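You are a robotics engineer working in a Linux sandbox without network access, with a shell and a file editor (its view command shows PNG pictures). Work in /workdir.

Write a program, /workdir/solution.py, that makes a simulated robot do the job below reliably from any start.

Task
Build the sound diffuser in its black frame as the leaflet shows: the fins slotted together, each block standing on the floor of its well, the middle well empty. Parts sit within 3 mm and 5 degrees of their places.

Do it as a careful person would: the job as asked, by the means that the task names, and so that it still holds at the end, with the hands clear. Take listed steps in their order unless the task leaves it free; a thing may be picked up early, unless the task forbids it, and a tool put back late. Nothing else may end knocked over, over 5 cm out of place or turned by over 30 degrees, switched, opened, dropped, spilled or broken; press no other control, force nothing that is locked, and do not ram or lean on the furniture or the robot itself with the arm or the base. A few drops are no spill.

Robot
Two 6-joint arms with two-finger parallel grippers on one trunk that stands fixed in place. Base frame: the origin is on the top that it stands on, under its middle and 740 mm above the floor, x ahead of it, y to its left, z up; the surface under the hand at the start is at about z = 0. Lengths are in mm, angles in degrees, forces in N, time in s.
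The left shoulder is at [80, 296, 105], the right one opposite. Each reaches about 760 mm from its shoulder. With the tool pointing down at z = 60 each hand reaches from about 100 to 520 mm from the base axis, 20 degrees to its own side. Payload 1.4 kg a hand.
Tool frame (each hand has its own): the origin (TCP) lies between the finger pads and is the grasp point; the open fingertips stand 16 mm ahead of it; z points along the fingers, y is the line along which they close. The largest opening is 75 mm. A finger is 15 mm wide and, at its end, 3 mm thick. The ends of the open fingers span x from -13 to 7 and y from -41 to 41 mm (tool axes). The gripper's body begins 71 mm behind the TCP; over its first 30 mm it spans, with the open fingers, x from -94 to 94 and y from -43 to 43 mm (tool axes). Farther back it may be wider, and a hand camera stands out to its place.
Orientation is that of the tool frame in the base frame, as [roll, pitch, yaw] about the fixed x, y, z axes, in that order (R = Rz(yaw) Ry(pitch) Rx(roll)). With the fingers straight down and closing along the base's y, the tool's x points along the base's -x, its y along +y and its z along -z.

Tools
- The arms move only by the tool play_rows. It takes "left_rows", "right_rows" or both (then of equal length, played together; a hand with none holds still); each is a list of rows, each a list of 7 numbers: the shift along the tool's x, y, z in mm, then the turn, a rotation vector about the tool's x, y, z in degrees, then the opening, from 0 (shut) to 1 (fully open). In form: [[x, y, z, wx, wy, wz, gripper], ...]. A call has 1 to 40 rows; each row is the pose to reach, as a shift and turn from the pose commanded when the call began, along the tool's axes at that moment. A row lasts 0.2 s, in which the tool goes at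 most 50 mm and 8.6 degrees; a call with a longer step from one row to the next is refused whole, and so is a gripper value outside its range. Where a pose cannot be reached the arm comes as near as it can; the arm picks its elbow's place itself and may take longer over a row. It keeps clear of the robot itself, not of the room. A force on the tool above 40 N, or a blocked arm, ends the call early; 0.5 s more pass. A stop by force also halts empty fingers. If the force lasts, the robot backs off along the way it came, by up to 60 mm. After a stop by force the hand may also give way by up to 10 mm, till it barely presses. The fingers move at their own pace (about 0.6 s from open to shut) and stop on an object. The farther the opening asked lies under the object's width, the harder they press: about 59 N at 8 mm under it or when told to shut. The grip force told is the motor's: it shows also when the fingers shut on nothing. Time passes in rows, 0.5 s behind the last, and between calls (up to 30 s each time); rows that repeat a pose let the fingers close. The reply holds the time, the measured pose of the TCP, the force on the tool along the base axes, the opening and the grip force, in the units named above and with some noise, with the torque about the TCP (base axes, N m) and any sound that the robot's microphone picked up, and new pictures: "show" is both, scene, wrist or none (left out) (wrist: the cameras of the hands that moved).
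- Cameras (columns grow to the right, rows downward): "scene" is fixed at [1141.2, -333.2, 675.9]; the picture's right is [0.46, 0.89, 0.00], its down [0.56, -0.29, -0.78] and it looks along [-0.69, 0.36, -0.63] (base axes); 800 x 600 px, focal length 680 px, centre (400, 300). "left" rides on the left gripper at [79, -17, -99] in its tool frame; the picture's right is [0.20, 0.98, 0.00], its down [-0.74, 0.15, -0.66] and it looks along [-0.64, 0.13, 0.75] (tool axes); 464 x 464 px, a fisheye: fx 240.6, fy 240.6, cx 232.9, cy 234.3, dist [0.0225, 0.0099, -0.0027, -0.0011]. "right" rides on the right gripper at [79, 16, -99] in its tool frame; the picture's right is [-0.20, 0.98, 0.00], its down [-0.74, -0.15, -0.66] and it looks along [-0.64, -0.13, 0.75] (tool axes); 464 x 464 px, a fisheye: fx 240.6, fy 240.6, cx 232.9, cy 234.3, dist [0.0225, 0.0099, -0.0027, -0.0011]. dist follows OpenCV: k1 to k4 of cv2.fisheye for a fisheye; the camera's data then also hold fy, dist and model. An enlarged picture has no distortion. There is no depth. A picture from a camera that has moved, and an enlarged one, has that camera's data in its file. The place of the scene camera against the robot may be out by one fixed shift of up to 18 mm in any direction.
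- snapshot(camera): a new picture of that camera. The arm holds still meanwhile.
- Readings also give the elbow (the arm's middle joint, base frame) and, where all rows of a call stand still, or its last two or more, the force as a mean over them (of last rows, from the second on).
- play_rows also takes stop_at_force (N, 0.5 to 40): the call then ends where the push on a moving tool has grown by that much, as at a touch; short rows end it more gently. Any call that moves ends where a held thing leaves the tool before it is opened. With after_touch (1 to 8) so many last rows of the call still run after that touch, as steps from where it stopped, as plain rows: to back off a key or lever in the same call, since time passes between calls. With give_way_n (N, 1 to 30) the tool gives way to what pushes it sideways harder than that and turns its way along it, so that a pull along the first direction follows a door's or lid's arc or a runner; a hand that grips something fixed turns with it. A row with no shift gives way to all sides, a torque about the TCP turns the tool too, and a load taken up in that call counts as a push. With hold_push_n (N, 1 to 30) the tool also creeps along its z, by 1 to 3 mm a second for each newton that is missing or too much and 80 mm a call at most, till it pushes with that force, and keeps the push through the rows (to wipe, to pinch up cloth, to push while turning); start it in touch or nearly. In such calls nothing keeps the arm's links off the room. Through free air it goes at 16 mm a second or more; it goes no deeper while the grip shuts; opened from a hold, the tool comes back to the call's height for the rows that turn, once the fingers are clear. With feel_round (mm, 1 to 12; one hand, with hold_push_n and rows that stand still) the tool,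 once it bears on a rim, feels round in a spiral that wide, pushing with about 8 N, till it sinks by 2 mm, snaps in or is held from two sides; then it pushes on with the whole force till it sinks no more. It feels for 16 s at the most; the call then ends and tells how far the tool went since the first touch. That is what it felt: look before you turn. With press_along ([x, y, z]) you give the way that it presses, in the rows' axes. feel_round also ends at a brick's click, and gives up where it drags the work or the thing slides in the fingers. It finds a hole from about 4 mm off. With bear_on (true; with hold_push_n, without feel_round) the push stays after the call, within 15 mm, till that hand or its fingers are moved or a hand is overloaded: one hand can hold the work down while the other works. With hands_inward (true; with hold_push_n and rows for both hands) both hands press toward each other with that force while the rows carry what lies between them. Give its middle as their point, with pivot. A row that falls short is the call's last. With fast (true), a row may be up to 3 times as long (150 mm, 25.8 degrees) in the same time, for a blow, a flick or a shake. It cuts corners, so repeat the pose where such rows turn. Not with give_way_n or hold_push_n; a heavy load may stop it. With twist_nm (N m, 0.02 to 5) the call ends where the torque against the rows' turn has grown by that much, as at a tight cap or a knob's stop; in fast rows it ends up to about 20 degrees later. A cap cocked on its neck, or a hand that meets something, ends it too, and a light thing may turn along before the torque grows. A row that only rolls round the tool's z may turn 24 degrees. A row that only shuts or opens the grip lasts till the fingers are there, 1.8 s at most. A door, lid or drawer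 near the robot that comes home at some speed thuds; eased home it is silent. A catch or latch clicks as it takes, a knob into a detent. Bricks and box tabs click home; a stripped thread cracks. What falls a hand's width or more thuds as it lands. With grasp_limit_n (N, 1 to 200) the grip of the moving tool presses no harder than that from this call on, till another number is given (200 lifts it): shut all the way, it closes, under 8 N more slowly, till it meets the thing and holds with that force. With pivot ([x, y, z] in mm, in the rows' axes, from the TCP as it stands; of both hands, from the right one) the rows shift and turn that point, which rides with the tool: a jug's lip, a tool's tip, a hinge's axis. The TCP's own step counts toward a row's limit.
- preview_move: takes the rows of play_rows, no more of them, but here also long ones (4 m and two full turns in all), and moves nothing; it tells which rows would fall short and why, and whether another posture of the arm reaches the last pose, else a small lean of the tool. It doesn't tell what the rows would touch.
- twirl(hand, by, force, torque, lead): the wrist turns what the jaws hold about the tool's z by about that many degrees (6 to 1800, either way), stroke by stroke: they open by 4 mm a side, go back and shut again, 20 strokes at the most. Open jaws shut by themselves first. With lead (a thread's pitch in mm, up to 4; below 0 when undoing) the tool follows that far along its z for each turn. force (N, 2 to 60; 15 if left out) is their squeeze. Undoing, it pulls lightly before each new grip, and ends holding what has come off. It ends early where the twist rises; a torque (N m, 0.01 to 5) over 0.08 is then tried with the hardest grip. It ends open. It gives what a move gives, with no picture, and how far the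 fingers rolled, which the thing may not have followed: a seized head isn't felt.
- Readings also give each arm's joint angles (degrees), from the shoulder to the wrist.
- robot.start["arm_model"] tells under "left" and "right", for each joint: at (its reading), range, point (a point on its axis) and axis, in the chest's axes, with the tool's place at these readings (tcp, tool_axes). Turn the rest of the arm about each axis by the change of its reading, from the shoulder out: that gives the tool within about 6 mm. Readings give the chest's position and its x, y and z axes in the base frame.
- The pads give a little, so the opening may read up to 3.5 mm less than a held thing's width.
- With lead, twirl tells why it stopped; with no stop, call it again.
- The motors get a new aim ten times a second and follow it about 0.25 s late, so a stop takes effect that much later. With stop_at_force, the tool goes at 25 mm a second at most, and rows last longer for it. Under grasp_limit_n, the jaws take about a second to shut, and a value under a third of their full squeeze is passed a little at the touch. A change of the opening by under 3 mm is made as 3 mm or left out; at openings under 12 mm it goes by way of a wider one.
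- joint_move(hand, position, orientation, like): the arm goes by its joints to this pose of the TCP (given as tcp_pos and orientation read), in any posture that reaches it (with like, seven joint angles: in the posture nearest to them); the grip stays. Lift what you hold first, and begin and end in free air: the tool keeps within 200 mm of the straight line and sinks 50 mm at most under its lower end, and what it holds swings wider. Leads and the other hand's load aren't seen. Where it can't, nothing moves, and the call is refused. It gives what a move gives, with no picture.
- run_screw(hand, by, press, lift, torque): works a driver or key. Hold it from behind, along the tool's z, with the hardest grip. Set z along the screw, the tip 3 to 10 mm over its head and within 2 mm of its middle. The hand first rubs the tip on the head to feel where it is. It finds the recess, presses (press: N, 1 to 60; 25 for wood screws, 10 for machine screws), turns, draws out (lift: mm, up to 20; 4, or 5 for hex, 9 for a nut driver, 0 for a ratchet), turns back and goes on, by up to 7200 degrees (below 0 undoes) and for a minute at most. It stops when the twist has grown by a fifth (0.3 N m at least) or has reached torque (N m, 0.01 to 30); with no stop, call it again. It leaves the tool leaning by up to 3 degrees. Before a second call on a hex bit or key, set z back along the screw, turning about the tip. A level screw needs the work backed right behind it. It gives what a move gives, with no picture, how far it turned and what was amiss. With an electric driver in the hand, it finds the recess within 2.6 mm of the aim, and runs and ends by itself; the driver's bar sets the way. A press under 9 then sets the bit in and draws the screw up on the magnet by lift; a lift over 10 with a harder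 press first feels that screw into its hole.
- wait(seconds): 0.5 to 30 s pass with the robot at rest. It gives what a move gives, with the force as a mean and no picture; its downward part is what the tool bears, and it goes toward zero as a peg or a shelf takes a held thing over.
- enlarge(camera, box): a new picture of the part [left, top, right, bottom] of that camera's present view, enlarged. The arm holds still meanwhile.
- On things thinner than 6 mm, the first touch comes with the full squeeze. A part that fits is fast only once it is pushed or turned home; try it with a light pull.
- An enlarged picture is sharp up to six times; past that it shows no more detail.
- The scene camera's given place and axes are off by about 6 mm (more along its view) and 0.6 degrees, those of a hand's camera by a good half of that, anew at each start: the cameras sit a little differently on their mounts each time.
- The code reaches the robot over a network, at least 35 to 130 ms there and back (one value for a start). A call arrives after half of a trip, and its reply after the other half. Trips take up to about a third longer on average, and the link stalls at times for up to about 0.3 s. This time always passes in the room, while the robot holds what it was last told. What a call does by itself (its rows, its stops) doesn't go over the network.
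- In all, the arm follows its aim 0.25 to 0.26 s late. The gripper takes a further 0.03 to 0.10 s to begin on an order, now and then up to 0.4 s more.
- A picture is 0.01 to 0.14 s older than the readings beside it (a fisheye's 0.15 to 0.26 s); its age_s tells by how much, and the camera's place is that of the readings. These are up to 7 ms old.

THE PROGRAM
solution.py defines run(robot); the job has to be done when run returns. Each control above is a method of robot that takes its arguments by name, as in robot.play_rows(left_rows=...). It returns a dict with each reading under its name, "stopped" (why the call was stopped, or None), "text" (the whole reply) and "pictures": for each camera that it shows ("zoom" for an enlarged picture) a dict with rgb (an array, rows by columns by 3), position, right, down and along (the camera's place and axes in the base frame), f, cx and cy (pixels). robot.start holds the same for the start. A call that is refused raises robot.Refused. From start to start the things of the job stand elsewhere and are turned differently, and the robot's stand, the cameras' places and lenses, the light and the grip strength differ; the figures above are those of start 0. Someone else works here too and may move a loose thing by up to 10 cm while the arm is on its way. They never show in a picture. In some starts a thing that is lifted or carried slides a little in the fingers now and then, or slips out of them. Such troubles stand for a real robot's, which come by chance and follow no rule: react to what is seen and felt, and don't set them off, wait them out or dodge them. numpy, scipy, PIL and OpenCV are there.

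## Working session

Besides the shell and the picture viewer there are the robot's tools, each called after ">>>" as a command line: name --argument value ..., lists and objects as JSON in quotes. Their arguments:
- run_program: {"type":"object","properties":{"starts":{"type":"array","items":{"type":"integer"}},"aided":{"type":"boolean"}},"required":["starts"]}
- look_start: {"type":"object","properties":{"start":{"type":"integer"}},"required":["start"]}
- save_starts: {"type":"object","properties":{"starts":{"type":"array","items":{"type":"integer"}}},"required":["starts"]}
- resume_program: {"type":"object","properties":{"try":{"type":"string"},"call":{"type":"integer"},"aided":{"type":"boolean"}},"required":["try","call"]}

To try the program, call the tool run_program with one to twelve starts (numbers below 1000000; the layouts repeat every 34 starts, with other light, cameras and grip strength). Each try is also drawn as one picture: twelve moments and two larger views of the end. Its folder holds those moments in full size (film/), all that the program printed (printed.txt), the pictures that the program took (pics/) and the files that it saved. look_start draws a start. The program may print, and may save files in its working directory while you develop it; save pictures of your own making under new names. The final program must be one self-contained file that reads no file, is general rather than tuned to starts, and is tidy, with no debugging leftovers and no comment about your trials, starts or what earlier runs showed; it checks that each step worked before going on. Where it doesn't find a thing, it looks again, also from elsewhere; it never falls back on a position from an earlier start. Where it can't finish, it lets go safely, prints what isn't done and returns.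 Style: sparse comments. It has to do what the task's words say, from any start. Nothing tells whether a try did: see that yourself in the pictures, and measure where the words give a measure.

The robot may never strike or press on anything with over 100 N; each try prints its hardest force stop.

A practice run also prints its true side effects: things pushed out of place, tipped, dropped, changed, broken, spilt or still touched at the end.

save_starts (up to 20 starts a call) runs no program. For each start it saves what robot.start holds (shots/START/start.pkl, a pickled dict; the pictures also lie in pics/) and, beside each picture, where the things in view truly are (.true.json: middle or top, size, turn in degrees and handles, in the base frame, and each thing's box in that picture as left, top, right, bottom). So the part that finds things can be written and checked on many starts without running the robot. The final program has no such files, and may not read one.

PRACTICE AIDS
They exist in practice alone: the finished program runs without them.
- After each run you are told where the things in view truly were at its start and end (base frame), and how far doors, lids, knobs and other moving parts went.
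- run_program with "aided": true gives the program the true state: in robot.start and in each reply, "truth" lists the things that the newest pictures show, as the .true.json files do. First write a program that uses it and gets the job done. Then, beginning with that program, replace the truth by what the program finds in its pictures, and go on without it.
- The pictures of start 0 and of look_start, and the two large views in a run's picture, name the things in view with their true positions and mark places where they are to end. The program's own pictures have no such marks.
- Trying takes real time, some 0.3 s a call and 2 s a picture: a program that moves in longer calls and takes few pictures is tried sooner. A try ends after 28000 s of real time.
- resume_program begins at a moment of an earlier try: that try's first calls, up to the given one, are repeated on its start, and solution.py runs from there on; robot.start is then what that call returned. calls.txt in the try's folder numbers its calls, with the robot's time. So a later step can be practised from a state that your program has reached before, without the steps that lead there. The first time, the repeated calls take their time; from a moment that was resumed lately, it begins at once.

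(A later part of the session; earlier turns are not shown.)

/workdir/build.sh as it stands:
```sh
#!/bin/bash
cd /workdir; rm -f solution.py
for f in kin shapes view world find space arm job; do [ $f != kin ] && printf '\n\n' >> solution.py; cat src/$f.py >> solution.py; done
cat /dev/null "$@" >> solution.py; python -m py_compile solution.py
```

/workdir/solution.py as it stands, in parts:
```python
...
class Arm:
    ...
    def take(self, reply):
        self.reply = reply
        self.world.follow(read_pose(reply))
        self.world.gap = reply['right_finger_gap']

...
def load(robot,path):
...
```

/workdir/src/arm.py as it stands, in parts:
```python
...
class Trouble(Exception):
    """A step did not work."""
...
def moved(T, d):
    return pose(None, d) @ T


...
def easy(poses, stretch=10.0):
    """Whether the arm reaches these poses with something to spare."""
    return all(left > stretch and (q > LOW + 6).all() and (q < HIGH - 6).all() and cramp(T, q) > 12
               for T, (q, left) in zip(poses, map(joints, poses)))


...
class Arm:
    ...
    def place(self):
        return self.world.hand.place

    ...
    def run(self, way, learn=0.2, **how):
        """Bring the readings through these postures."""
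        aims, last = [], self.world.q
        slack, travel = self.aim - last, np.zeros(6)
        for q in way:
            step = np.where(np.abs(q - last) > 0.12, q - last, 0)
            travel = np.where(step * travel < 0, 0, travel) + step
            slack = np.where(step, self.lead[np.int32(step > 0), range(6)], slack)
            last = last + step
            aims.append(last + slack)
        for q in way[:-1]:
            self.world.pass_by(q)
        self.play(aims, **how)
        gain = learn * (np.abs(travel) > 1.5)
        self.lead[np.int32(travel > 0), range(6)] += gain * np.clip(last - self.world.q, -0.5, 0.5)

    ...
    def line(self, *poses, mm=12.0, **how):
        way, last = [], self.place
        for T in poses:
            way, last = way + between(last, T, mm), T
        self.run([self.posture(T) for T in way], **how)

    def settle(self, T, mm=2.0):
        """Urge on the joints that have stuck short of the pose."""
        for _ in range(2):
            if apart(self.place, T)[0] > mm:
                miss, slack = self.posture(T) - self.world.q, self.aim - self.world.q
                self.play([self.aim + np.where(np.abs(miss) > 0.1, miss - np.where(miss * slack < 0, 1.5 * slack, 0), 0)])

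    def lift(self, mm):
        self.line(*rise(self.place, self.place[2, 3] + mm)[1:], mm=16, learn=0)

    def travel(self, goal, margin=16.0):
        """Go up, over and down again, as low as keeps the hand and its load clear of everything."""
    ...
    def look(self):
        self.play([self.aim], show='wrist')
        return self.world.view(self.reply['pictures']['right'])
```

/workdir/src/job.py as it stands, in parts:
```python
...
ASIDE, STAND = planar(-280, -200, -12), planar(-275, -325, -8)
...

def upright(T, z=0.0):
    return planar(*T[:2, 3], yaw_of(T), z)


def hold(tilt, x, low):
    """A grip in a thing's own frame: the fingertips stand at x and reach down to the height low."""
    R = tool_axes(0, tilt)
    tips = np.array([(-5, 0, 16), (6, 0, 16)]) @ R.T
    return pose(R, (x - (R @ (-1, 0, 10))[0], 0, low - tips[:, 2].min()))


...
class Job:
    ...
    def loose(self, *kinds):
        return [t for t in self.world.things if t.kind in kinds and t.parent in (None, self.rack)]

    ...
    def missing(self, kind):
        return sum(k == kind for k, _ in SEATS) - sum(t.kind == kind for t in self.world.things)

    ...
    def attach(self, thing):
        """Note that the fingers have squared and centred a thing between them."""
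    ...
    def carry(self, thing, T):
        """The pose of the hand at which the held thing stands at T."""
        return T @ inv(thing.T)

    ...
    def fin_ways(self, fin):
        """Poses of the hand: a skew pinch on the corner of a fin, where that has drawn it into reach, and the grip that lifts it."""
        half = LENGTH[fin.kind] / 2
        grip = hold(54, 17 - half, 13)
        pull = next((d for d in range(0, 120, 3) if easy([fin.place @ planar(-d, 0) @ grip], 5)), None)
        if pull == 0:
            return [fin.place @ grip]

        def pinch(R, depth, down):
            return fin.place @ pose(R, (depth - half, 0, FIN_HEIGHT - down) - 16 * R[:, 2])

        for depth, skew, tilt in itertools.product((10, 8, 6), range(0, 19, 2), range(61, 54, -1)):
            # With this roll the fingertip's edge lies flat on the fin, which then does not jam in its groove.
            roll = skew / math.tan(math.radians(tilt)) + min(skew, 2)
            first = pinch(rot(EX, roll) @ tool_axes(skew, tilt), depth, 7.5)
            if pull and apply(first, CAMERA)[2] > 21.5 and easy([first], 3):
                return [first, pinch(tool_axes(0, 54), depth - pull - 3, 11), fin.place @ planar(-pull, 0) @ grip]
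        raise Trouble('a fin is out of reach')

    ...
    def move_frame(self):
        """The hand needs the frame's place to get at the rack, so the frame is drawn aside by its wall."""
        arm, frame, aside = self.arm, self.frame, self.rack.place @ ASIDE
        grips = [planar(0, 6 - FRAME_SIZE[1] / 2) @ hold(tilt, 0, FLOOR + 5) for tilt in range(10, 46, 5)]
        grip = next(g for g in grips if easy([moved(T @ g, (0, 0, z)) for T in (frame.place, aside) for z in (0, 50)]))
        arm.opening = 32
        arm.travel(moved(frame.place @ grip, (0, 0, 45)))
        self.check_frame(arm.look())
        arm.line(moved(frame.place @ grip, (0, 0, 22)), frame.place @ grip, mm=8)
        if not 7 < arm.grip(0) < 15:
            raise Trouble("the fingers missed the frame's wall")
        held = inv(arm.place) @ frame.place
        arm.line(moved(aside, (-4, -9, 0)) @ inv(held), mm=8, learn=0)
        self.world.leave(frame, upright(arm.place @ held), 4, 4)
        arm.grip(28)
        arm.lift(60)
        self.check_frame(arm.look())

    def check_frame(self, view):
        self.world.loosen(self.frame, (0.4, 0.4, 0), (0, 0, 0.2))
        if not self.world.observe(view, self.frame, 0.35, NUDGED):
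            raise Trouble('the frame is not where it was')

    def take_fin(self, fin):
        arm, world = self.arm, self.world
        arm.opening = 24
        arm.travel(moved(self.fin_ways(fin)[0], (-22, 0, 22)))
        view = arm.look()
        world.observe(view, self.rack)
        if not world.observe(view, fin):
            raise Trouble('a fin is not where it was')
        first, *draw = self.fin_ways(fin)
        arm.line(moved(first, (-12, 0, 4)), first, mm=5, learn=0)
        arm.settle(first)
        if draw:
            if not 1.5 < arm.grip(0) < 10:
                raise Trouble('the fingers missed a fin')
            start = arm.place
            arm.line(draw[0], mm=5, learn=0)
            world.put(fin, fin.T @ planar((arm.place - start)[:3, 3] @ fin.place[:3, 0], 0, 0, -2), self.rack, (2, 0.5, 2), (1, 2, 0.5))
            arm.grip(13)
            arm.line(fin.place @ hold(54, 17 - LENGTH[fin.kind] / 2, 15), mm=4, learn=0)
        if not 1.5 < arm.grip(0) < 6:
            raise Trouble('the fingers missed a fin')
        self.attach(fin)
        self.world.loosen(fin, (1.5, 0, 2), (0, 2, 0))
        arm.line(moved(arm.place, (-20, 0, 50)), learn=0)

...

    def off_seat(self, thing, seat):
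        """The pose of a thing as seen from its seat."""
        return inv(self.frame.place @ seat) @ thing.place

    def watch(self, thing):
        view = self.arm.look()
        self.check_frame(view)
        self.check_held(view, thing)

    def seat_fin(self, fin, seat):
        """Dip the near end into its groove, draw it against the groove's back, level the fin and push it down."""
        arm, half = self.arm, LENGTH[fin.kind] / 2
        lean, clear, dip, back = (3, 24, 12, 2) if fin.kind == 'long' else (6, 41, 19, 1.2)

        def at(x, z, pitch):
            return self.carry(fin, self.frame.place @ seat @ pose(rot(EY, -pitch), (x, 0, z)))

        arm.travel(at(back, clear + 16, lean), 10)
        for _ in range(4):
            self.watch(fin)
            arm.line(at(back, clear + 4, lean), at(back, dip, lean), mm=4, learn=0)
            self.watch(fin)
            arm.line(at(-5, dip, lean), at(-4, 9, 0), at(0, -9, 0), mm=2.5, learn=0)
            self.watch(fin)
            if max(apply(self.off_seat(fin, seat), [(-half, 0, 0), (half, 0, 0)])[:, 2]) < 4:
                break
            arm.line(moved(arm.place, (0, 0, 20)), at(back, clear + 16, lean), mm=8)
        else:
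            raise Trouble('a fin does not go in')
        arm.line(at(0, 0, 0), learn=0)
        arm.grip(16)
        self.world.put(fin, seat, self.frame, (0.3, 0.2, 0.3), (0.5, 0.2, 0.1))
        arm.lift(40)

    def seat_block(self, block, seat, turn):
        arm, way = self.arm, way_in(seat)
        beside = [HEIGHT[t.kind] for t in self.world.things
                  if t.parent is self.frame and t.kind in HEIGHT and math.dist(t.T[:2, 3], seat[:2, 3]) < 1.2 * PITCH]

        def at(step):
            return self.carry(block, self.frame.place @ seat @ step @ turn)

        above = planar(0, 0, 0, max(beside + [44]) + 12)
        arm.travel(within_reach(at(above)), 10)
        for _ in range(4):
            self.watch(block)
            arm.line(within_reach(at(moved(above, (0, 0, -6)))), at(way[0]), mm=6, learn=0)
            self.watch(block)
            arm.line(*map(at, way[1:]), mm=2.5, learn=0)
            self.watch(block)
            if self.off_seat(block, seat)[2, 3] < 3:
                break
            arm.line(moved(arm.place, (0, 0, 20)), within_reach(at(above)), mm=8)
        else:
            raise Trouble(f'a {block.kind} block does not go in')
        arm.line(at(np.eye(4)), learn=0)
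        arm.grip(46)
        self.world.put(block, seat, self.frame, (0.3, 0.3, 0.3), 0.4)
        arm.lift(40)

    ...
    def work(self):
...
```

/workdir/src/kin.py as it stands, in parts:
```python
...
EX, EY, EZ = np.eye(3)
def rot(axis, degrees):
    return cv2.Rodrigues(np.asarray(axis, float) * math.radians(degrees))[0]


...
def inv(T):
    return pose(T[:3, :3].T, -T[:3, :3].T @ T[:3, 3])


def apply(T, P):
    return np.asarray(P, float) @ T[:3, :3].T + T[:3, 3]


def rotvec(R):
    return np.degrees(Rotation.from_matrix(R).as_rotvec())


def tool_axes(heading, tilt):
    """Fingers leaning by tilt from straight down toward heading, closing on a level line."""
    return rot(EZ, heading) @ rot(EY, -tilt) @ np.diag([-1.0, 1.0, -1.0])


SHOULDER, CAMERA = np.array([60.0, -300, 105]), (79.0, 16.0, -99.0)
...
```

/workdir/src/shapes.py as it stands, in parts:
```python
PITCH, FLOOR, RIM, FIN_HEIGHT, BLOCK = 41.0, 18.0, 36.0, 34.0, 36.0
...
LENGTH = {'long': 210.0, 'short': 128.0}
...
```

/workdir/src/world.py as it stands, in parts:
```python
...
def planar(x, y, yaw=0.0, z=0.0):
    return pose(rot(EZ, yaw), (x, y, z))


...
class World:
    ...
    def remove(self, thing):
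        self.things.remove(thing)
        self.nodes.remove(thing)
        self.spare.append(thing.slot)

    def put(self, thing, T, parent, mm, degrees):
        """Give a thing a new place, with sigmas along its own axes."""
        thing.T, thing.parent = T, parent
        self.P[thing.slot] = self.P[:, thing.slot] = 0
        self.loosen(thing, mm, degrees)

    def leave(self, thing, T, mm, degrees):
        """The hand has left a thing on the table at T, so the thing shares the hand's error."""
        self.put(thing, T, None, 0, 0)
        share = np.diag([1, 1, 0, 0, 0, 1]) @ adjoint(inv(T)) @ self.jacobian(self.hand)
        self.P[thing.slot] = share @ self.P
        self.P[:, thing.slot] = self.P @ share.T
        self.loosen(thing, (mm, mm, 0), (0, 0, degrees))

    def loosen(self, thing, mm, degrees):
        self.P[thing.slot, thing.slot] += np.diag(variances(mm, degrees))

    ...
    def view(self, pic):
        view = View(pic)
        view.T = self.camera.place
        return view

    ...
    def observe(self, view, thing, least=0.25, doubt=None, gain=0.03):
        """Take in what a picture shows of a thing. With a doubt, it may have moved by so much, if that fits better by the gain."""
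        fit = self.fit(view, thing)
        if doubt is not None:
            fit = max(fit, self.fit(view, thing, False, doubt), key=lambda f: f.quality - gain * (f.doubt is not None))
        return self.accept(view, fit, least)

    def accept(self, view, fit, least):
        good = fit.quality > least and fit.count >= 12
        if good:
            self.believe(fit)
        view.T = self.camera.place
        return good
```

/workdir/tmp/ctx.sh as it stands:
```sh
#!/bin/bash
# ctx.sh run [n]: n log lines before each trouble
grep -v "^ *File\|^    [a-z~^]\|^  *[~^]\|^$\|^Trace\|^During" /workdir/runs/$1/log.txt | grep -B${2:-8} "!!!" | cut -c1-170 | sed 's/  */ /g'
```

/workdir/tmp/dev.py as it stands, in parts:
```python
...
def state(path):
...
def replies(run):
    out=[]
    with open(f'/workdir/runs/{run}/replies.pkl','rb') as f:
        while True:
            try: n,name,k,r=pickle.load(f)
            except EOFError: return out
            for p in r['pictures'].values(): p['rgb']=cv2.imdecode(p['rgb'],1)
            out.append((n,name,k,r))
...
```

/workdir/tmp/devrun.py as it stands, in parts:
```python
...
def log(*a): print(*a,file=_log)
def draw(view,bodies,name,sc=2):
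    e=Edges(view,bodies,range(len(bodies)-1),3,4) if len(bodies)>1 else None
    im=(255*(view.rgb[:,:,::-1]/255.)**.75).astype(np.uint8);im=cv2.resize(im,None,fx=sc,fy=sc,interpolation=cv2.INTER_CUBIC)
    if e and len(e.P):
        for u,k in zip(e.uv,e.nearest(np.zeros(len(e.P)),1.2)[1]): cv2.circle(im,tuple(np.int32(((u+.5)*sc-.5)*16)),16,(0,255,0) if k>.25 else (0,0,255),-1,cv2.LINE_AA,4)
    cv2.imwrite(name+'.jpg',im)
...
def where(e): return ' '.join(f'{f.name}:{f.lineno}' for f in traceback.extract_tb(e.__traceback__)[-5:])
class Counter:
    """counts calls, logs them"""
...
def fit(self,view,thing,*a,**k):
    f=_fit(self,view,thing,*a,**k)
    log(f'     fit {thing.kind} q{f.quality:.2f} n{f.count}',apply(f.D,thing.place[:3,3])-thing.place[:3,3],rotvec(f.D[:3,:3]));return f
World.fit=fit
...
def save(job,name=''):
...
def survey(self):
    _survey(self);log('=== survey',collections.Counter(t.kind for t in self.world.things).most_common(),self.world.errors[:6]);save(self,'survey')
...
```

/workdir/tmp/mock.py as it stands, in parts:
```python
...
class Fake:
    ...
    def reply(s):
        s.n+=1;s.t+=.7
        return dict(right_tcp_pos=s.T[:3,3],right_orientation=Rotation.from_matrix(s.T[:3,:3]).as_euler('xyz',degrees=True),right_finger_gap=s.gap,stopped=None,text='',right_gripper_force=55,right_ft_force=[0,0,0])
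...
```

```bash
cd /workdir && tmp/ctx.sh 029_start3 16 | grep -v "fit frame"; echo; tmp/ctx.sh 029_start4 14 | grep -v "fit frame"
```

```text
 line to [ 456.6 -285.75 97.94] miss [-0.69 -1.04 -2.62] [-0.35 0.3 -0. ]
#27 look at [ 456.01 -286.8 95.42]
#28 t58 play_rows 17 F [1.1 0. 1.2] gap 23.8 0.0 
#29 look at [618.84 41.41 63.13]
 fit rack q0.47 n337 [ 0.44 -2.12 0.06] [-0.42 -0.06 -0.53]
 fit long q0.45 n33 [ 0.06 0.08 -0.16] [-0.01 -0.01 -0.06]
#30 t61 play_rows 8 F [-7.8 -3.7 -1.1] gap 23.8 0.1 
 line to [641.95 42.87 39.74] miss [-1.12 2.69 1.47] [0.08 0.04 0.25]
#31 t62 play_rows 1 F [-4.8 -2.4 -0.3] gap 23.8 0.0 
 settled miss [-0.34 0.79 0.29] [-0.02 0.13 0.17]
#32 t62 play_rows 1 F [-2.9 -1.8 -0.9] gap 2.8 59.1 
#33 t64 play_rows 6 F [3.8 2.6 0.4] gap 2.8 58.9 
 line to [615.73 42.47 37.4 ] miss [ 8.37 -0.97 8.38] [ 1.16 -2.24 -0.51]
#34 t66 play_rows 1 F [ 0.9 0.1 -0.5] gap 12.9 0.0 
!!! TROUBLE the arm fell short fill:1417 fill:1289 take_fin:1195 grip:931 play:867
--
#113 t199 play_rows 21 F [-6.9 0.2 -1.9] gap 3.1 58.7 
 REL near [ 0.64 -1.32 50.07] far [-0.05 -1.44 63.27] roll 0.02
#114 look at [ 533.93 -233.42 110.7 ]
 fit short q0.36 n72 [-0.22 -2.04 0.48] [1.02 0.38 0.73]
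 fit short q0.35 n81 [-0.83 -1.98 4.18] [ 4.43 -0.78 1.12]
 REL near [-3.18 -2.63 48.5 ] far [-4.07 -1.86 63.52] roll 0.09
#115 t203 play_rows 11 F [ 4.3 -1.9 6.4] gap 3.1 58.5 
 line to [ 533.56 -228.89 72.58] miss [-2.09 0.18 15.2 ] [ 0.09 -0.54 -0.27]
 REL near [ 1.49 1.98 27.33] far [ 0.75 1.51 41.12] roll -0.53
#116 look at [ 531.46 -228.7 87.88]
 fit short q0.24 n74 [-0.25 -0.21 0.56] [ 0.07 -0.13 0.13]
 fit short q0.33 n54 [1.02 6.56 0.11] [-3.22 0.35 -0.43]
!!! TROUBLE a short part is not seen in the fingers fill:1291 seat_fin:1241 watch:1412 watch:1227 check_held:1057
=== saved 116 trouble
!!! END Trouble('holding') run:1400 main:1442 work:1323 recover:1435

=== saved 113 in
=== fill short [-20.5 0. ]
#114 t213 play_rows 25 F [3.6 1.7 1.3] gap 24.0 0.1 
#115 look at [666.48 -37.63 60.02]
 fit rack q0.55 n352 [-0.42 -0.44 -0.58] [ 0.01 0.02 -0.1 ]
 fit short q0.50 n35 [ 0.83 -0.06 -0.35] [ 0.01 0.01 -0.01]
#116 t216 play_rows 7 F [-12. -5.2 -0.4] gap 24.0 0.1 
 line to [688.87 -38.28 39.74] miss [-1.47 2.5 2.12] [ 0.19 -0.3 0.11]
#117 t217 play_rows 1 F [-7.2 -3.2 0. ] gap 24.0 0.0 
 settled miss [0.11 0.4 1.69] [ 0.23 -0.1 0.21]
#118 t218 play_rows 1 F [-3. -1.6 1.1] gap 2.8 54.1 
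#119 t220 play_rows 5 F [13.9 6.5 0.4] gap 2.8 53.5 
 line to [668.64 -38.27 37.4 ] miss [9.1 0.07 9.82] [ 1.19 -2.62 -0.34]
#120 t220 play_rows 1 F [ 5.9 2.6 -1. ] gap 12.7 0.0 
!!! TROUBLE a pose is out of reach fill:1289 take_fin:1196 line:1373 line:899 posture:892
--
 fit short q0.56 n56 [-0.14 -0.24 0.22] [ 0.03 -0.05 -0.01]
 fit short q0.57 n56 [-0.13 -0.3 -0.39] [-0.38 0.04 -0.02]
 REL near [ 1.17 -0.08 14.34] far [ 0.48 0.08 27.61] roll -0.14
#171 t317 play_rows 15 F [ 0.1 -0.7 14.9] gap 2.9 54.0 
 line to [ 456.2 -228.39 44.18] miss [-0.74 -1.28 24.14] [ 0.61 -1.01 -0.1 ]
 REL near [-0.9 0.03 14.48] far [-0.92 -0.17 16.24] roll -0.88
#172 look at [ 455.46 -229.67 68.32]
 fit short q0.58 n56 [-0.02 0.1 -0.1 ] [0.02 0.04 0.04]
 fit short q0.58 n57 [0.1 0.67 0.34] [ 0.75 -0.1 0.12]
 REL near [-0.73 -0. 15.11] far [-0.74 -0.13 17.31] roll -0.95
#173 t320 play_rows 6 F [ 4.7 2.4 -0.2] gap 2.9 54.2 
 line to [ 455.75 -230.92 108.4 ] miss [0.6 1.7 0.67] [-0.01 -0.19 0.29]
!!! TROUBLE a fin does not go in work:1320 fill:1417 fill:1291 seat_fin:1248
=== saved 173 trouble
!!! END Trouble('holding') run:1400 main:1442 work:1323 recover:1435
```

```bash
cd /workdir && cat tmp/t36.py | head -40; cat tmp/mock.py; cat tmp/smoke.py
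```

```text
exec(open('tmp/dev.py').read())
if len(sys.argv)>1: exec(sys.argv[1])
class Replay:
    def __init__(s,R): s.R,s.start,s.k=R,R[0][3],0
    def __getattr__(s,name):
        def call(**k): s.k+=1;return s.R[s.k][3]
        return call
def probe(w,v,thing,n):
    H=w.jacobian(thing)-w.jacobian(w.camera);B=np.linalg.inv(about(thing.place[:3,3]));sg=np.sqrt(np.diag(B@H@w.P@H.T@B.T))[:3]
    f=w.fit(v,thing,False,(6,1.5));d=apply(f.D,thing.place[:3,3])-thing.place[:3,3]
    print(f'   {n} {thing.kind} q{f.quality:.2f}',d,'+-',sg,rotvec(f.D[:3,:3]))
    if not w.observe(v,thing,.25,(5,1.2) if np.linalg.norm(d/sg)>5 else None): print('   FAIL')
for s in (1,2,3,4):
    R=replies(f'023_start{s}');rb=Replay(R);job=Job(rb);park_left(rb);job.survey();w=job.world
    print(s,len(w.things),w.errors,np.sqrt(np.diag(w.P))[:6])
    for n,name,k,r in R[10:]:
        w.follow(rd(r));w.gap=r['right_finger_gap']
        if 'right' not in r['pictures']: continue
        v=w.view(r['pictures']['right'])
        if s==1:
            if n==17: w.leave(job.frame,planar(*apply(job.rack.place,(476-760,-197,0))[:2],yaw_of(job.rack.place)-11),5,3)
            probe(w,v,job.rack if n in(19,21,23) else job.frame,n)
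        elif n in (11,21):
            t=min((t for t in w.things if t.parent is None),key=lambda t:math.dist(t.place[:2,3],w.hand.place[:2,3]));probe(w,v,t,n)
    print('  end',w.errors)
"""dry run of the planning from a surveyed state: no pictures, ideal arm.  mock.py state.pkl ..."""
exec(open('/workdir/tmp/dev.py').read())
import traceback,time
class Fake:
    Refused=RuntimeError
    def __init__(s,job): s.job=job;s.T=chain(job.arm.aim)[0];s.gap=job.world.gap;s.n=0;s.t=0;s.least=99
    def reply(s):
        s.n+=1;s.t+=.7
        return dict(right_tcp_pos=s.T[:3,3],right_orientation=Rotation.from_matrix(s.T[:3,:3]).as_euler('xyz',degrees=True),right_finger_gap=s.gap,stopped=None,text='',right_gripper_force=55,right_ft_force=[0,0,0])
    def joint_move(s,**k): return s.reply()
    def play_rows(s,right_rows,**k):
        w=right_rows[-1];s.T=s.T@pose(Rotation.from_rotvec(np.radians(w[3:6])).as_matrix(),w[:3]);s.t+=.2*len(right_rows)
        if w[6]>0: s.gap=w[6]*75
        elif s.gap>1 and s.was>0:
            p=apply(s.job.arm.place,(0,0,10));t=min(s.job.world.things,key=lambda t:room([pose(None,p)],np.zeros((1,4)),[t],False))
            s.gap=3 if t.kind in LENGTH else 11.8 if t.kind=='frame' else 35
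        s.was=w[6];return s.reply()
    was=1
World.observe=lambda *a,**k:True
Arm.look=lambda s:None
def dry(path,verbose=False):
    job=state(path);job.arm.robot=r=Fake(job);job.arm.lead*=0;job.arm.aim=job.world.q.copy();r.T=chain(job.arm.aim)[0];t=time.process_time()
    try:
        for kind,seat in SEATS:
            if any(x.parent is job.frame and np.allclose(x.T[:3,3],seat[:3,3],atol=3) and x.kind==kind for x in job.world.things): continue
            job.fill(kind,seat)
            if verbose: print(kind,seat[:2,3],r.n,round(r.t))
        job.push_back();print(path,'ok',r.n,round(r.t),'cpu',round(time.process_time()-t),apart(job.frame.place,job.home))
    except Exception as e: print(path,kind,seat[:2,3],repr(e),' '.join(f'{f.name}:{f.lineno}' for f in traceback.extract_tb(e.__traceback__)[-4:]))
    return job
if __name__=='__main__':
    for p in sys.argv[1:]: dry(p[5:] if p.startswith('runs/') else p)
"""replay the first recorded replies through solution.py to catch name errors"""
import sys,os,pickle,cv2
os.makedirs('/tmp/smoke',exist_ok=True);os.chdir('/tmp/smoke')
R=[]
with open('/workdir/runs/027_start7/replies.pkl','rb') as f:
    while True:
        try: n,name,k,r=pickle.load(f)
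        except EOFError: break
        for p in r['pictures'].values(): p['rgb']=cv2.imdecode(p['rgb'],1)
        R.append(r)
class Robot:
    Refused=type('Refused',(Exception,),{});start=R[0];i=0
    def __getattr__(s,name):
        def call(**k):
            s.i+=1
            if s.i>=len(R): print('smoke ok');sys.exit()
            return R[s.i]
        return call
g={};exec(compile(open('/workdir/solution.py').read(),'solution.py','exec'),g);g['run'](Robot())
```

```bash
cd /workdir && ls runs/029_start1 | grep -v "^v0\|^state" | head; df -h /workdir | tail -1; du -sh runs
cat > tmp/replay.py <<'EOF'
"""replay.py RUN n1 n2 ... : replays a run with its own code and writes RUN/atNNN.pkl = state right after the reply of call n was taken"""
import sys,os,pickle,cv2
run=sys.argv[1];want=set(map(int,sys.argv[2:]))
os.makedirs('/tmp/smoke',exist_ok=True);os.chdir('/tmp/smoke')
R=[]
with open(f'/workdir/runs/{run}/replies.pkl','rb') as f:
    while True:
        try: n,name,k,r=pickle.load(f)
        except EOFError: break
        for p in r['pictures'].values(): p['rgb']=cv2.imdecode(p['rgb'],1)
        R.append(r)
class Robot:
    Refused=type('Refused',(Exception,),{});start=R[0];i=0
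    def __getattr__(s,name):
        def call(**k): s.i+=1;return R[s.i]
        return call
g={};exec(compile(open(f'/workdir/runs/{run}/solution.py').read(),'solution.py','exec'),g);g['DRAW']=False
rb=Robot();take=g['Arm'].take;init=g['Job'].__init__;J=[]
def init_(s,r): J.append(s);init(s,r)
def take_(s,reply):
    take(s,reply)
    if rb.i in want:
        g['save'](J[0]);os.system(f'mv state{rb.i:03d}.pkl /workdir/runs/{run}/at{rb.i:03d}.pkl');want.discard(rb.i)
        if not want: os._exit(0)
g['Job'].__init__=init_;g['Arm'].take=take_;g['run'](rb)
EOF
for s in 1 7 3 4; do [ -f runs/029_start$s/solution.py ] || cp solution.py runs/029_start$s/; done
(python tmp/replay.py 029_start1 29 36 38 & python tmp/replay.py 029_start7 100 102; wait); python tmp/replay.py 029_start3 114 & python tmp/replay.py 029_start4 150 ; wait; ls runs/029*/at*
```

```text
calls.txt
film
film.png
log.txt
pics
printed.txt
replies.pkl
solution.py
/dev/vda        252G  2.5G   79G   4% /
1.1G	runs
runs/029_start1/at029.pkl
runs/029_start1/at036.pkl
runs/029_start1/at038.pkl
runs/029_start3/at114.pkl
runs/029_start4/at150.pkl
runs/029_start7/at100.pkl
runs/029_start7/at102.pkl
```

```bash
cd /workdir && cat > tmp/t46.py <<'EOF'
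exec(open('/workdir/tmp/dev.py').read())
ims=[]
for p in ('029_start1/at036.pkl','029_start7/at100.pkl','029_start3/at114.pkl'):
  for sx in (0,8):
    j=state(p);w=j.world;v=w.view(j.arm.reply['pictures']['right'])
    fin=[t for t in w.things if t.parent is w.hand][0]
    j.check_frame(v);T0=fin.T.copy()
    w.loosen(fin,(sx,0,0),0)
    f=w.fit(v,fin);w.accept(v,f,.2);D=inv(T0)@fin.T
    H=fin.slot
    print(p,sx,f'q{f.quality:.2f} n{f.count}',D[:3,3],rotvec(D[:3,:3]),'sig',np.sqrt(np.diag(w.P)[H])*(1,1,1,57,57,57))
  # profile of quality along x
  prof=[]
  for dx in np.arange(-12,13,1.):
    j=state(p);w=j.world;fin=[t for t in w.things if t.parent is w.hand][0];j.check_frame(v)
    w.put(fin,fin.T@planar(dx,0),w.hand,(.3,.4,1),(.7,.4,.7));f=w.fit(v,fin);prof.append(round(f.quality*100))
  print('   ',prof)
EOF
python tmp/t46.py
```

```text
029_start1/at036.pkl 0 q0.46 n153 [-3.51  0.1  -0.19] [ 0.12  0.06 -0.15] sig [0.74 0.23 1.02 0.26 0.82 0.26]
029_start1/at036.pkl 8 q0.46 n153 [-3.99  0.1  -0.11] [ 0.1   0.18 -0.16] sig [0.85 0.23 1.04 0.27 0.83 0.26]
    [45, 45, 45, 44, 46, 46, 46, 45, 45, 46, 46, 46, 47, 48, 48, 49, 51, 52, 53, 53, 58, 62, 61, 62, 61]
029_start7/at100.pkl 0 q0.46 n62 [6.55 0.13 0.97] [ 0.08 -0.03 -0.13] sig [1.4  0.26 0.75 0.43 0.57 0.32]
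029_start7/at100.pkl 8 q0.46 n61 [8.12 0.01 0.65] [ 0.15 -0.17  0.04] sig [1.48 0.27 0.76 0.44 0.57 0.32]
    [26, 27, 33, 34, 33, 33, 33, 34, 32, 31, 31, 31, 42, 41, 43, 44, 45, 46, 48, 48, 46, 47, 46, 46, 45]
029_start3/at114.pkl 0 q0.36 n72 [-1.94 -0.14  0.65] [ 0.58 -0.9   0.58] sig [0.76 0.26 0.88 0.4  0.59 0.3 ]
029_start3/at114.pkl 8 q0.37 n73 [-2.04 -0.15  0.69] [ 0.57 -0.87  0.53] sig [0.77 0.26 0.88 0.4  0.59 0.3 ]
    [25, 25, 25, 26, 32, 32, 35, 36, 37, 37, 35, 35, 33, 32, 33, 34, 39, 42, 41, 41, 41, 41, 41, 41, 40]
```

```bash
cd /workdir && python - <<'EOF'
import re
def sub(path,a,b):
    s=open(path).read();assert s.count(a)==1,(path,a,s.count(a));open(path,'w').write(s.replace(a,b))
sub('src/arm.py',"slack, travel = self.aim - last, np.zeros(6)","slack, travel = np.clip(self.aim - last, *(1.4 * self.lead)), np.zeros(6)")
sub('src/world.py','''    def accept(self, view, fit, least):''','''    def seek(self, view, thing, guesses, least):
        """Take in a thing that stands near one of these places in its parent's frame."""
        old, fits = thing.T, []
        for thing.T in guesses:
            fits.append((self.fit(view, thing), thing.T))
        fit, thing.T = max(fits, key=lambda f: f[0].quality)
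        if self.accept(view, fit, least):
            return True
        thing.T = old
        return False

    def accept(self, view, fit, least):''')
sub('src/job.py',"return [first, pinch(tool_axes(0, 54), depth - pull - 3, 11), fin.place @ planar(-pull, 0) @ grip]",
 "return [first, pinch(rot(EY, 1) @ R, depth - pull - 5, 9), fin.place @ planar(-pull - 3, 0) @ grip]")
sub('src/job.py',"""            roll = skew / math.tan(math.radians(tilt)) + min(skew, 2)
            first = pinch(rot(EX, roll) @ tool_axes(skew, tilt), depth, 7.5)
""","""            R = rot(EX, skew / math.tan(math.radians(tilt)) + min(skew, 2)) @ tool_axes(skew, tilt)
            first = pinch(R, depth, 7.5)
""")
s=open('src/job.py').read()
a=s.index("    def take_fin(");b=s.index("    def off_seat(")
s=s[:a]+'''    def pinch_fin(self):
        if not 1.5 < self.arm.grip(0) < 8:
            raise Trouble('the fingers missed a fin')

    def take_fin(self, fin):
        arm, world = self.arm, self.world
        arm.opening = 24
        arm.travel(moved(self.fin_ways(fin)[0], (-22, 0, 22)))
        view = arm.look()
        world.observe(view, self.rack)
        if not world.observe(view, fin):
            raise Trouble('a fin is not where it was')
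        first, *draw = self.fin_ways(fin)
        arm.line(moved(first, (-12, 0, 4)), first, mm=5, learn=0)
        arm.settle(first)
        while draw:
            self.pinch_fin()
            start = arm.place
            arm.line(draw[0], mm=5, learn=0)
            drawn = (arm.place - start)[:3, 3] @ fin.place[:3, 0]
            world.put(fin, fin.T @ planar(drawn, 0), self.rack, (2, 0.5, 2), (1, 2, 0.5))
            self.pinch_fin()
            arm.grip(14)
            if drawn > -3:
                raise Trouble('a fin sticks in the rack')
            first, *draw = self.fin_ways(fin)
            arm.line(first, mm=4, learn=0)
        self.pinch_fin()
        self.attach(fin)
        arm.line(moved(arm.place, (-20, 0, 50)), learn=0)

    def regrip(self, fin, seat):
        """Stand the fin on the table and slide the fingers, barely open, to its middle."""
        arm, world, stand = self.arm, self.world, self.rack.place @ STAND
        grips = [hold(tilt, (tilt - 19) / 7, FIN_HEIGHT - 14) for tilt in range(10, 46, 2)]
        grip = choose((g for g in grips if easy([moved(T @ g, (0, 0, z)) for T in (stand, self.frame.place @ seat) for z in (0, 55)])))
        arm.travel(self.carry(fin, moved(stand, (0, 0, 30))))
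        arm.line(self.carry(fin, moved(stand, (0, 0, -2))), mm=5, learn=0)
        for _ in range(3):
            self.pinch_fin()
            arm.grip(13)
            world.leave(fin, upright(fin.place), 1, 1)
            arm.line(moved(fin.place @ grip, (-15, 0, -4)), fin.place @ grip, mm=6)
            self.pinch_fin()
            self.attach(fin)
            view = arm.look()
            self.check_frame(view)
            if not world.seek(view, fin, [fin.T @ planar(x, 0) for x in range(-15, 16, 3)], 0.3):
                raise Trouble('a fin is not seen in the fingers')
            if abs((inv(fin.T) - grip)[0, 3]) < 4:
                break
        arm.lift(30)

'''+s[b:]
s=s.replace('''def upright(T, z=0.0):''','''def choose(options):
    for option in options:
        return option
    raise Trouble('a place is out of reach')


def upright(T, z=0.0):''')
s=s.replace("grip = next(g for g in grips if easy([moved(T @ g, (0, 0, z)) for T in (frame.place, aside) for z in (0, 50)]))","grip = choose(g for g in grips if easy([moved(T @ g, (0, 0, z)) for T in (frame.place, aside) for z in (0, 50)]))")
s=s.replace("grip = choose((g for g in grips if easy([moved(T @ g, (0, 0, z)) for T in (stand, self.frame.place @ seat) for z in (0, 55)])))","grip = choose(g for g in grips if easy([moved(T @ g, (0, 0, z)) for T in (stand, self.frame.place @ seat) for z in (0, 55)]))")
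s=s.replace('''        for _ in range(4):
            self.watch(fin)
            arm.line(at(back, clear + 4, lean), at(back, dip, lean), mm=4, learn=0)
            self.watch(fin)
            arm.line(at(-5, dip, lean), at(-4, 9, 0), at(0, -9, 0), mm=2.5, learn=0)
''','''        for x in (0, -2.5, 2.5, -5):
            self.watch(fin)
            arm.line(at(x + back, clear + 4, lean), at(x + back, dip, lean), mm=4, learn=0)
            self.watch(fin)
            arm.line(at(x - 5, dip, lean), at(x - 4, 9, 0), at(x, -9, 0), mm=2.5, learn=0)
''')
s=s.replace("        arm.line(at(0, 0, 0), learn=0)\n","        arm.line(arm.place, learn=0)\n").replace("        arm.line(at(np.eye(4)), learn=0)\n","        arm.line(arm.place, learn=0)\n")
s=s.replace("grip = hold(54, 17 - half, 13)\n        pull = next((d for d in range(0, 120, 3) if easy([fin.place @ planar(-d, 0) @ grip], 5)), None)","grip = hold(53, 17 - half, 14)\n        pull = choose(d for d in range(0, 120, 3) if easy([fin.place @ planar(-d, 0) @ grip], 4))")
s=s.replace("if pull and apply(first, CAMERA)","if apply(first, CAMERA)")
open('src/job.py','w').write(s)
EOF
sed -i 's/^World.observe=lambda \*a,\*\*k:True/World.observe=World.seek=lambda *a,**k:True/' tmp/mock.py
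python tmp/mock.py runs/027_start7/state009.pkl runs/029_start1/state009.pkl & python tmp/mock.py runs/027_start10/state009.pkl runs/029_start4/state009.pkl; wait
```

```text
027_start7/state009.pkl ok 295 658 cpu 17 (np.float64(13.991690468953214), np.float64(3.274246162755574))
029_start1/state009.pkl ok 287 640 cpu 13 (np.float64(13.9075410834123), np.float64(0.2830205190183088))
027_start10/state009.pkl ok 294 674 cpu 22 (np.float64(14.902861720195228), np.float64(0.15087220660520903))
029_start4/state009.pkl ok 282 620 cpu 13 (np.float64(13.450927353416706), np.float64(0.31645076228752467))
```

```bash
cd /workdir && cat > tmp/exp9.py <<'EOF'
def recover(self,trouble):
    log('!!! TROUBLE',trouble,where(trouble));log(self.arm.reply['text'][:300].replace('\n',' | ') if self.arm.reply['stopped'] else '');print('trouble at',self.arm.robot.n,trouble);save(self,'trouble')
    self.arm.robot.snapshot(camera='scene')
    held=[t for t in self.world.things if t.parent is self.world.hand]
    if held and self.world.gap>1.5: raise Trouble('holding')
    for t in held: self.world.remove(t)
    self.arm.grip(40)
    self.survey();self.arm.robot.snapshot(camera='scene')
    if any(self.missing(k) for k in LENGTH): raise Trouble('lost')
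Job.recover=recover
_fill2=Job.fill
def fill2(self,kind,seat):
    if self.loose(kind): _fill2(self,kind,seat)
    else: print('skipped',kind)
Job.fill=fill2
def main(robot):
    job=Job(Counter(robot));job.work();job.arm.look();log('=== DONE')
EOF
./build.sh tmp/devrun.py tmp/exp9.py && python tmp/smoke.py
```

```text
smoke ok
```

>>> run_program --starts '[1,7,3,4]'

```text
start 1: the program ran to its end; ended at 161 s after 103 calls; force stops 0; side effects: df short1 is still touched; picture: runs/030_start1/film.png
truly, at the start (base frame, mm): diffuser frame middle [513.0, -19.0, 18.0], turned -5.0 degrees; long fin middle [760.0, 37.0, 22.0], turned 0.0 degrees; long fin middle [760.0, 75.0, 22.0], turned 0.0 degrees; short fin middle [760.0, -115.0, 22.0], turned 0.0 degrees; short fin middle [760.0, -77.0, 22.0], turned 0.0 degrees; short fin middle [760.0, -39.0, 22.0], turned 0.0 degrees; short fin middle [760.0, -1.0, 22.0], turned 0.0 degrees; maple diffuser block middle [310.0, -174.0, 25.0], turned 34.0 degrees; maple diffuser block middle [245.0, -181.0, 25.0], turned 0.0 degrees; maple diffuser block middle [173.0, -186.0, 25.0], turned 22.0 degrees; maple diffuser block middle [324.0, -103.0, 25.0], turned 17.0 degrees; bamboo diffuser block middle [273.0, -44.0, 34.0], turned -5.0 degrees; bamboo diffuser block middle [270.0, 88.0, 34.0], turned -35.0 degrees; bamboo diffuser block middle [123.0, -122.0, 34.0], turned -20.0 degrees; padauk diffuser block middle [338.0, 21.0, 43.0], turned -2.0 degrees; padauk diffuser block middle [280.0, 20.0, 43.0], turned -1.0 degrees
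truly, at the end (base frame, mm): diffuser frame middle [477.0, -216.0, 18.0], turned -9.0 degrees; long fin middle [480.0, -195.0, 35.0], turned -9.0 degrees; long fin middle [474.0, -236.0, 35.0], turned -9.0 degrees; short fin middle [731.0, -117.0, 49.0], turned 0.0 degrees; short fin middle [760.0, -77.0, 22.0], turned 0.0 degrees; short fin middle [760.0, -39.0, 22.0], turned 0.0 degrees; short fin middle [760.0, -1.0, 22.0], turned 0.0 degrees; maple diffuser block middle [310.0, -174.0, 25.0], turned 34.0 degrees; maple diffuser block middle [245.0, -181.0, 25.0], turned 0.0 degrees; maple diffuser block middle [173.0, -186.0, 25.0], turned 22.0 degrees; maple diffuser block middle [324.0, -103.0, 25.0], turned 17.0 degrees; bamboo diffuser block middle [273.0, -44.0, 34.0], turned -5.0 degrees; bamboo diffuser block middle [270.0, 88.0, 34.0], turned -35.0 degrees; bamboo diffuser block middle [123.0, -122.0, 34.0], turned -20.0 degrees; padauk diffuser block middle [338.0, 21.0, 43.0], turned -2.0 degrees; padauk diffuser block middle [280.0, 20.0, 43.0], turned -1.0 degrees
trouble at 102 a place is out of reach
END Trouble('holding') run:1428 main:1475 work:1351 recover:1463

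start 7: the program ran to its end; ended at 179 s after 111 calls; force stops 0; side effects: df short1 is still touched; picture: runs/030_start7/film.png
truly, at the start (base frame, mm): diffuser frame middle [512.0, -30.0, 18.0], turned 9.0 degrees; long fin middle [760.0, 37.0, 22.0], turned 0.0 degrees; long fin middle [760.0, 75.0, 22.0], turned 0.0 degrees; short fin middle [760.0, -115.0, 22.0], turned 0.0 degrees; short fin middle [760.0, -77.0, 22.0], turned 0.0 degrees; short fin middle [760.0, -39.0, 22.0], turned 0.0 degrees; short fin middle [760.0, -1.0, 22.0], turned 0.0 degrees; maple diffuser block middle [411.0, -215.0, 25.0], turned 32.0 degrees; maple diffuser block middle [297.0, -174.0, 25.0], turned -25.0 degrees; maple diffuser block middle [204.0, -163.0, 25.0], turned -2.0 degrees; maple diffuser block middle [327.0, -75.0, 25.0], turned 4.0 degrees; bamboo diffuser block middle [269.0, -49.0, 34.0], turned 4.0 degrees; bamboo diffuser block middle [181.0, -28.0, 34.0], turned 4.0 degrees; bamboo diffuser block middle [112.0, -80.0, 34.0], turned -34.0 degrees; padauk diffuser block middle [322.0, 60.0, 43.0], turned 13.0 degrees; padauk diffuser block middle [256.0, 90.0, 43.0], turned 13.0 degrees
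truly, at the end (base frame, mm): diffuser frame middle [480.0, -217.0, 18.0], turned -10.0 degrees; long fin middle [483.0, -196.0, 35.0], turned -10.0 degrees; long fin middle [476.0, -237.0, 35.0], turned -10.0 degrees; short fin middle [730.0, -116.0, 66.0], turned 0.0 degrees; short fin middle [760.0, -77.0, 22.0], turned 0.0 degrees; short fin middle [760.0, -38.0, 22.0], turned 0.0 degrees; short fin middle [760.0, -1.0, 22.0], turned 0.0 degrees; maple diffuser block middle [236.0, -237.0, 25.0], turned 19.0 degrees; maple diffuser block middle [297.0, -174.0, 25.0], turned -25.0 degrees; maple diffuser block middle [204.0, -163.0, 25.0], turned -2.0 degrees; maple diffuser block middle [327.0, -75.0, 25.0], turned 4.0 degrees; bamboo diffuser block middle [269.0, -49.0, 34.0], turned 4.0 degrees; bamboo diffuser block middle [181.0, -28.0, 34.0], turned 4.0 degrees; bamboo diffuser block middle [112.0, -80.0, 34.0], turned -34.0 degrees; padauk diffuser block middle [322.0, 60.0, 43.0], turned 13.0 degrees; padauk diffuser block middle [256.0, 90.0, 43.0], turned 13.0 degrees
trouble at 110 a place is out of reach
END Trouble('holding') run:1428 main:1475 work:1351 recover:1463

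start 3: the program ran to its end; ended at 684 s after 357 calls; force stops 0; side effects: df padauk2 is still touched; picture: runs/030_start3/film.png
truly, at the start (base frame, mm): diffuser frame middle [515.0, -78.0, 18.0], turned -8.0 degrees; long fin middle [760.0, 37.0, 22.0], turned 0.0 degrees; long fin middle [760.0, 75.0, 22.0], turned 0.0 degrees; short fin middle [760.0, -115.0, 22.0], turned 0.0 degrees; short fin middle [760.0, -77.0, 22.0], turned 0.0 degrees; short fin middle [760.0, -39.0, 22.0], turned 0.0 degrees; short fin middle [760.0, -1.0, 22.0], turned 0.0 degrees; maple diffuser block middle [345.0, -199.0, 25.0], turned 19.0 degrees; maple diffuser block middle [262.0, -204.0, 25.0], turned 14.0 degrees; maple diffuser block middle [331.0, -140.0, 25.0], turned -1.0 degrees; maple diffuser block middle [350.0, -75.0, 25.0], turned 10.0 degrees; bamboo diffuser block middle [268.0, -27.0, 34.0], turned -3.0 degrees; bamboo diffuser block middle [210.0, -44.0, 34.0], turned 0.0 degrees; bamboo diffuser block middle [106.0, -127.0, 34.0], turned 29.0 degrees; padauk diffuser block middle [327.0, 48.0, 43.0], turned -7.0 degrees; padauk diffuser block middle [259.0, 54.0, 43.0], turned -10.0 degrees
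truly, at the end (base frame, mm): diffuser frame middle [482.0, -215.0, 18.0], turned -11.0 degrees; long fin middle [486.0, -195.0, 35.0], turned -11.0 degrees; long fin middle [479.0, -235.0, 35.0], turned -11.0 degrees; short fin middle [543.0, -227.0, 35.0], turned 79.0 degrees; short fin middle [502.0, -219.0, 35.0], turned 79.0 degrees; short fin middle [462.0, -211.0, 35.0], turned 79.0 degrees; short fin middle [422.0, -204.0, 35.0], turned 79.0 degrees; maple diffuser block middle [563.0, -230.0, 43.0], turned -11.0 degrees; maple diffuser block middle [515.0, -263.0, 43.0], turned -11.0 degrees; maple diffuser block middle [449.0, -168.0, 43.0], turned -11.0 degrees; maple diffuser block middle [434.0, -248.0, 43.0], turned -11.0 degrees; bamboo diffuser block middle [401.0, -200.0, 52.0], turned -101.0 degrees; bamboo diffuser block middle [474.0, -255.0, 52.0], turned -11.0 degrees; bamboo diffuser block middle [530.0, -183.0, 52.0], turned -101.0 degrees; padauk diffuser block middle [327.0, 48.0, 43.0], turned -7.0 degrees; padauk diffuser block middle [512.0, -225.0, 146.0], turned -101.0 degrees
trouble at 356 a padauk block does not go in
END Trouble('holding') run:1428 main:1475 work:1351 recover:1463

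start 4: the program ran to its end; ended at 71 s after 39 calls; force stops 0; side effects: df long1 is still touched; picture: runs/030_start4/film.png
truly, at the start (base frame, mm): diffuser frame middle [490.0, -86.0, 18.0], turned 8.0 degrees; long fin middle [760.0, 37.0, 22.0], turned 0.0 degrees; long fin middle [760.0, 75.0, 22.0], turned 0.0 degrees; short fin middle [760.0, -115.0, 22.0], turned 0.0 degrees; short fin middle [760.0, -77.0, 22.0], turned 0.0 degrees; short fin middle [760.0, -39.0, 22.0], turned 0.0 degrees; short fin middle [760.0, -1.0, 22.0], turned 0.0 degrees; maple diffuser block middle [330.0, -97.0, 25.0], turned 4.0 degrees; maple diffuser block middle [247.0, -199.0, 25.0], turned 0.0 degrees; maple diffuser block middle [180.0, -110.0, 25.0], turned 36.0 degrees; maple diffuser block middle [315.0, -156.0, 25.0], turned 10.0 degrees; bamboo diffuser block middle [270.0, -53.0, 34.0], turned 13.0 degrees; bamboo diffuser block middle [193.0, -23.0, 34.0], turned -33.0 degrees; bamboo diffuser block middle [104.0, -90.0, 34.0], turned 14.0 degrees; padauk diffuser block middle [385.0, 40.0, 43.0], turned 4.0 degrees; padauk diffuser block middle [265.0, 30.0, 43.0], turned -31.0 degrees
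truly, at the end (base frame, mm): diffuser frame middle [558.0, -227.0, 18.0], turned -11.0 degrees; long fin middle [516.0, -199.0, 73.0], turned -11.0 degrees; long fin middle [760.0, 75.0, 22.0], turned 0.0 degrees; short fin middle [760.0, -115.0, 22.0], turned 0.0 degrees; short fin middle [760.0, -77.0, 22.0], turned 0.0 degrees; short fin middle [760.0, -39.0, 22.0], turned 0.0 degrees; short fin middle [760.0, -1.0, 22.0], turned 0.0 degrees; maple diffuser block middle [330.0, -97.0, 25.0], turned 4.0 degrees; maple diffuser block middle [247.0, -199.0, 25.0], turned 0.0 degrees; maple diffuser block middle [180.0, -110.0, 25.0], turned 36.0 degrees; maple diffuser block middle [315.0, -156.0, 25.0], turned 10.0 degrees; bamboo diffuser block middle [270.0, -53.0, 34.0], turned 13.0 degrees; bamboo diffuser block middle [193.0, -23.0, 34.0], turned -33.0 degrees; bamboo diffuser block middle [104.0, -90.0, 34.0], turned 14.0 degrees; padauk diffuser block middle [385.0, 40.0, 43.0], turned 4.0 degrees; padauk diffuser block middle [265.0, 30.0, 43.0], turned -31.0 degrees
trouble at 38 the frame is not where it was
END Trouble('holding') run:1428 main:1475 work:1351 recover:1463
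```

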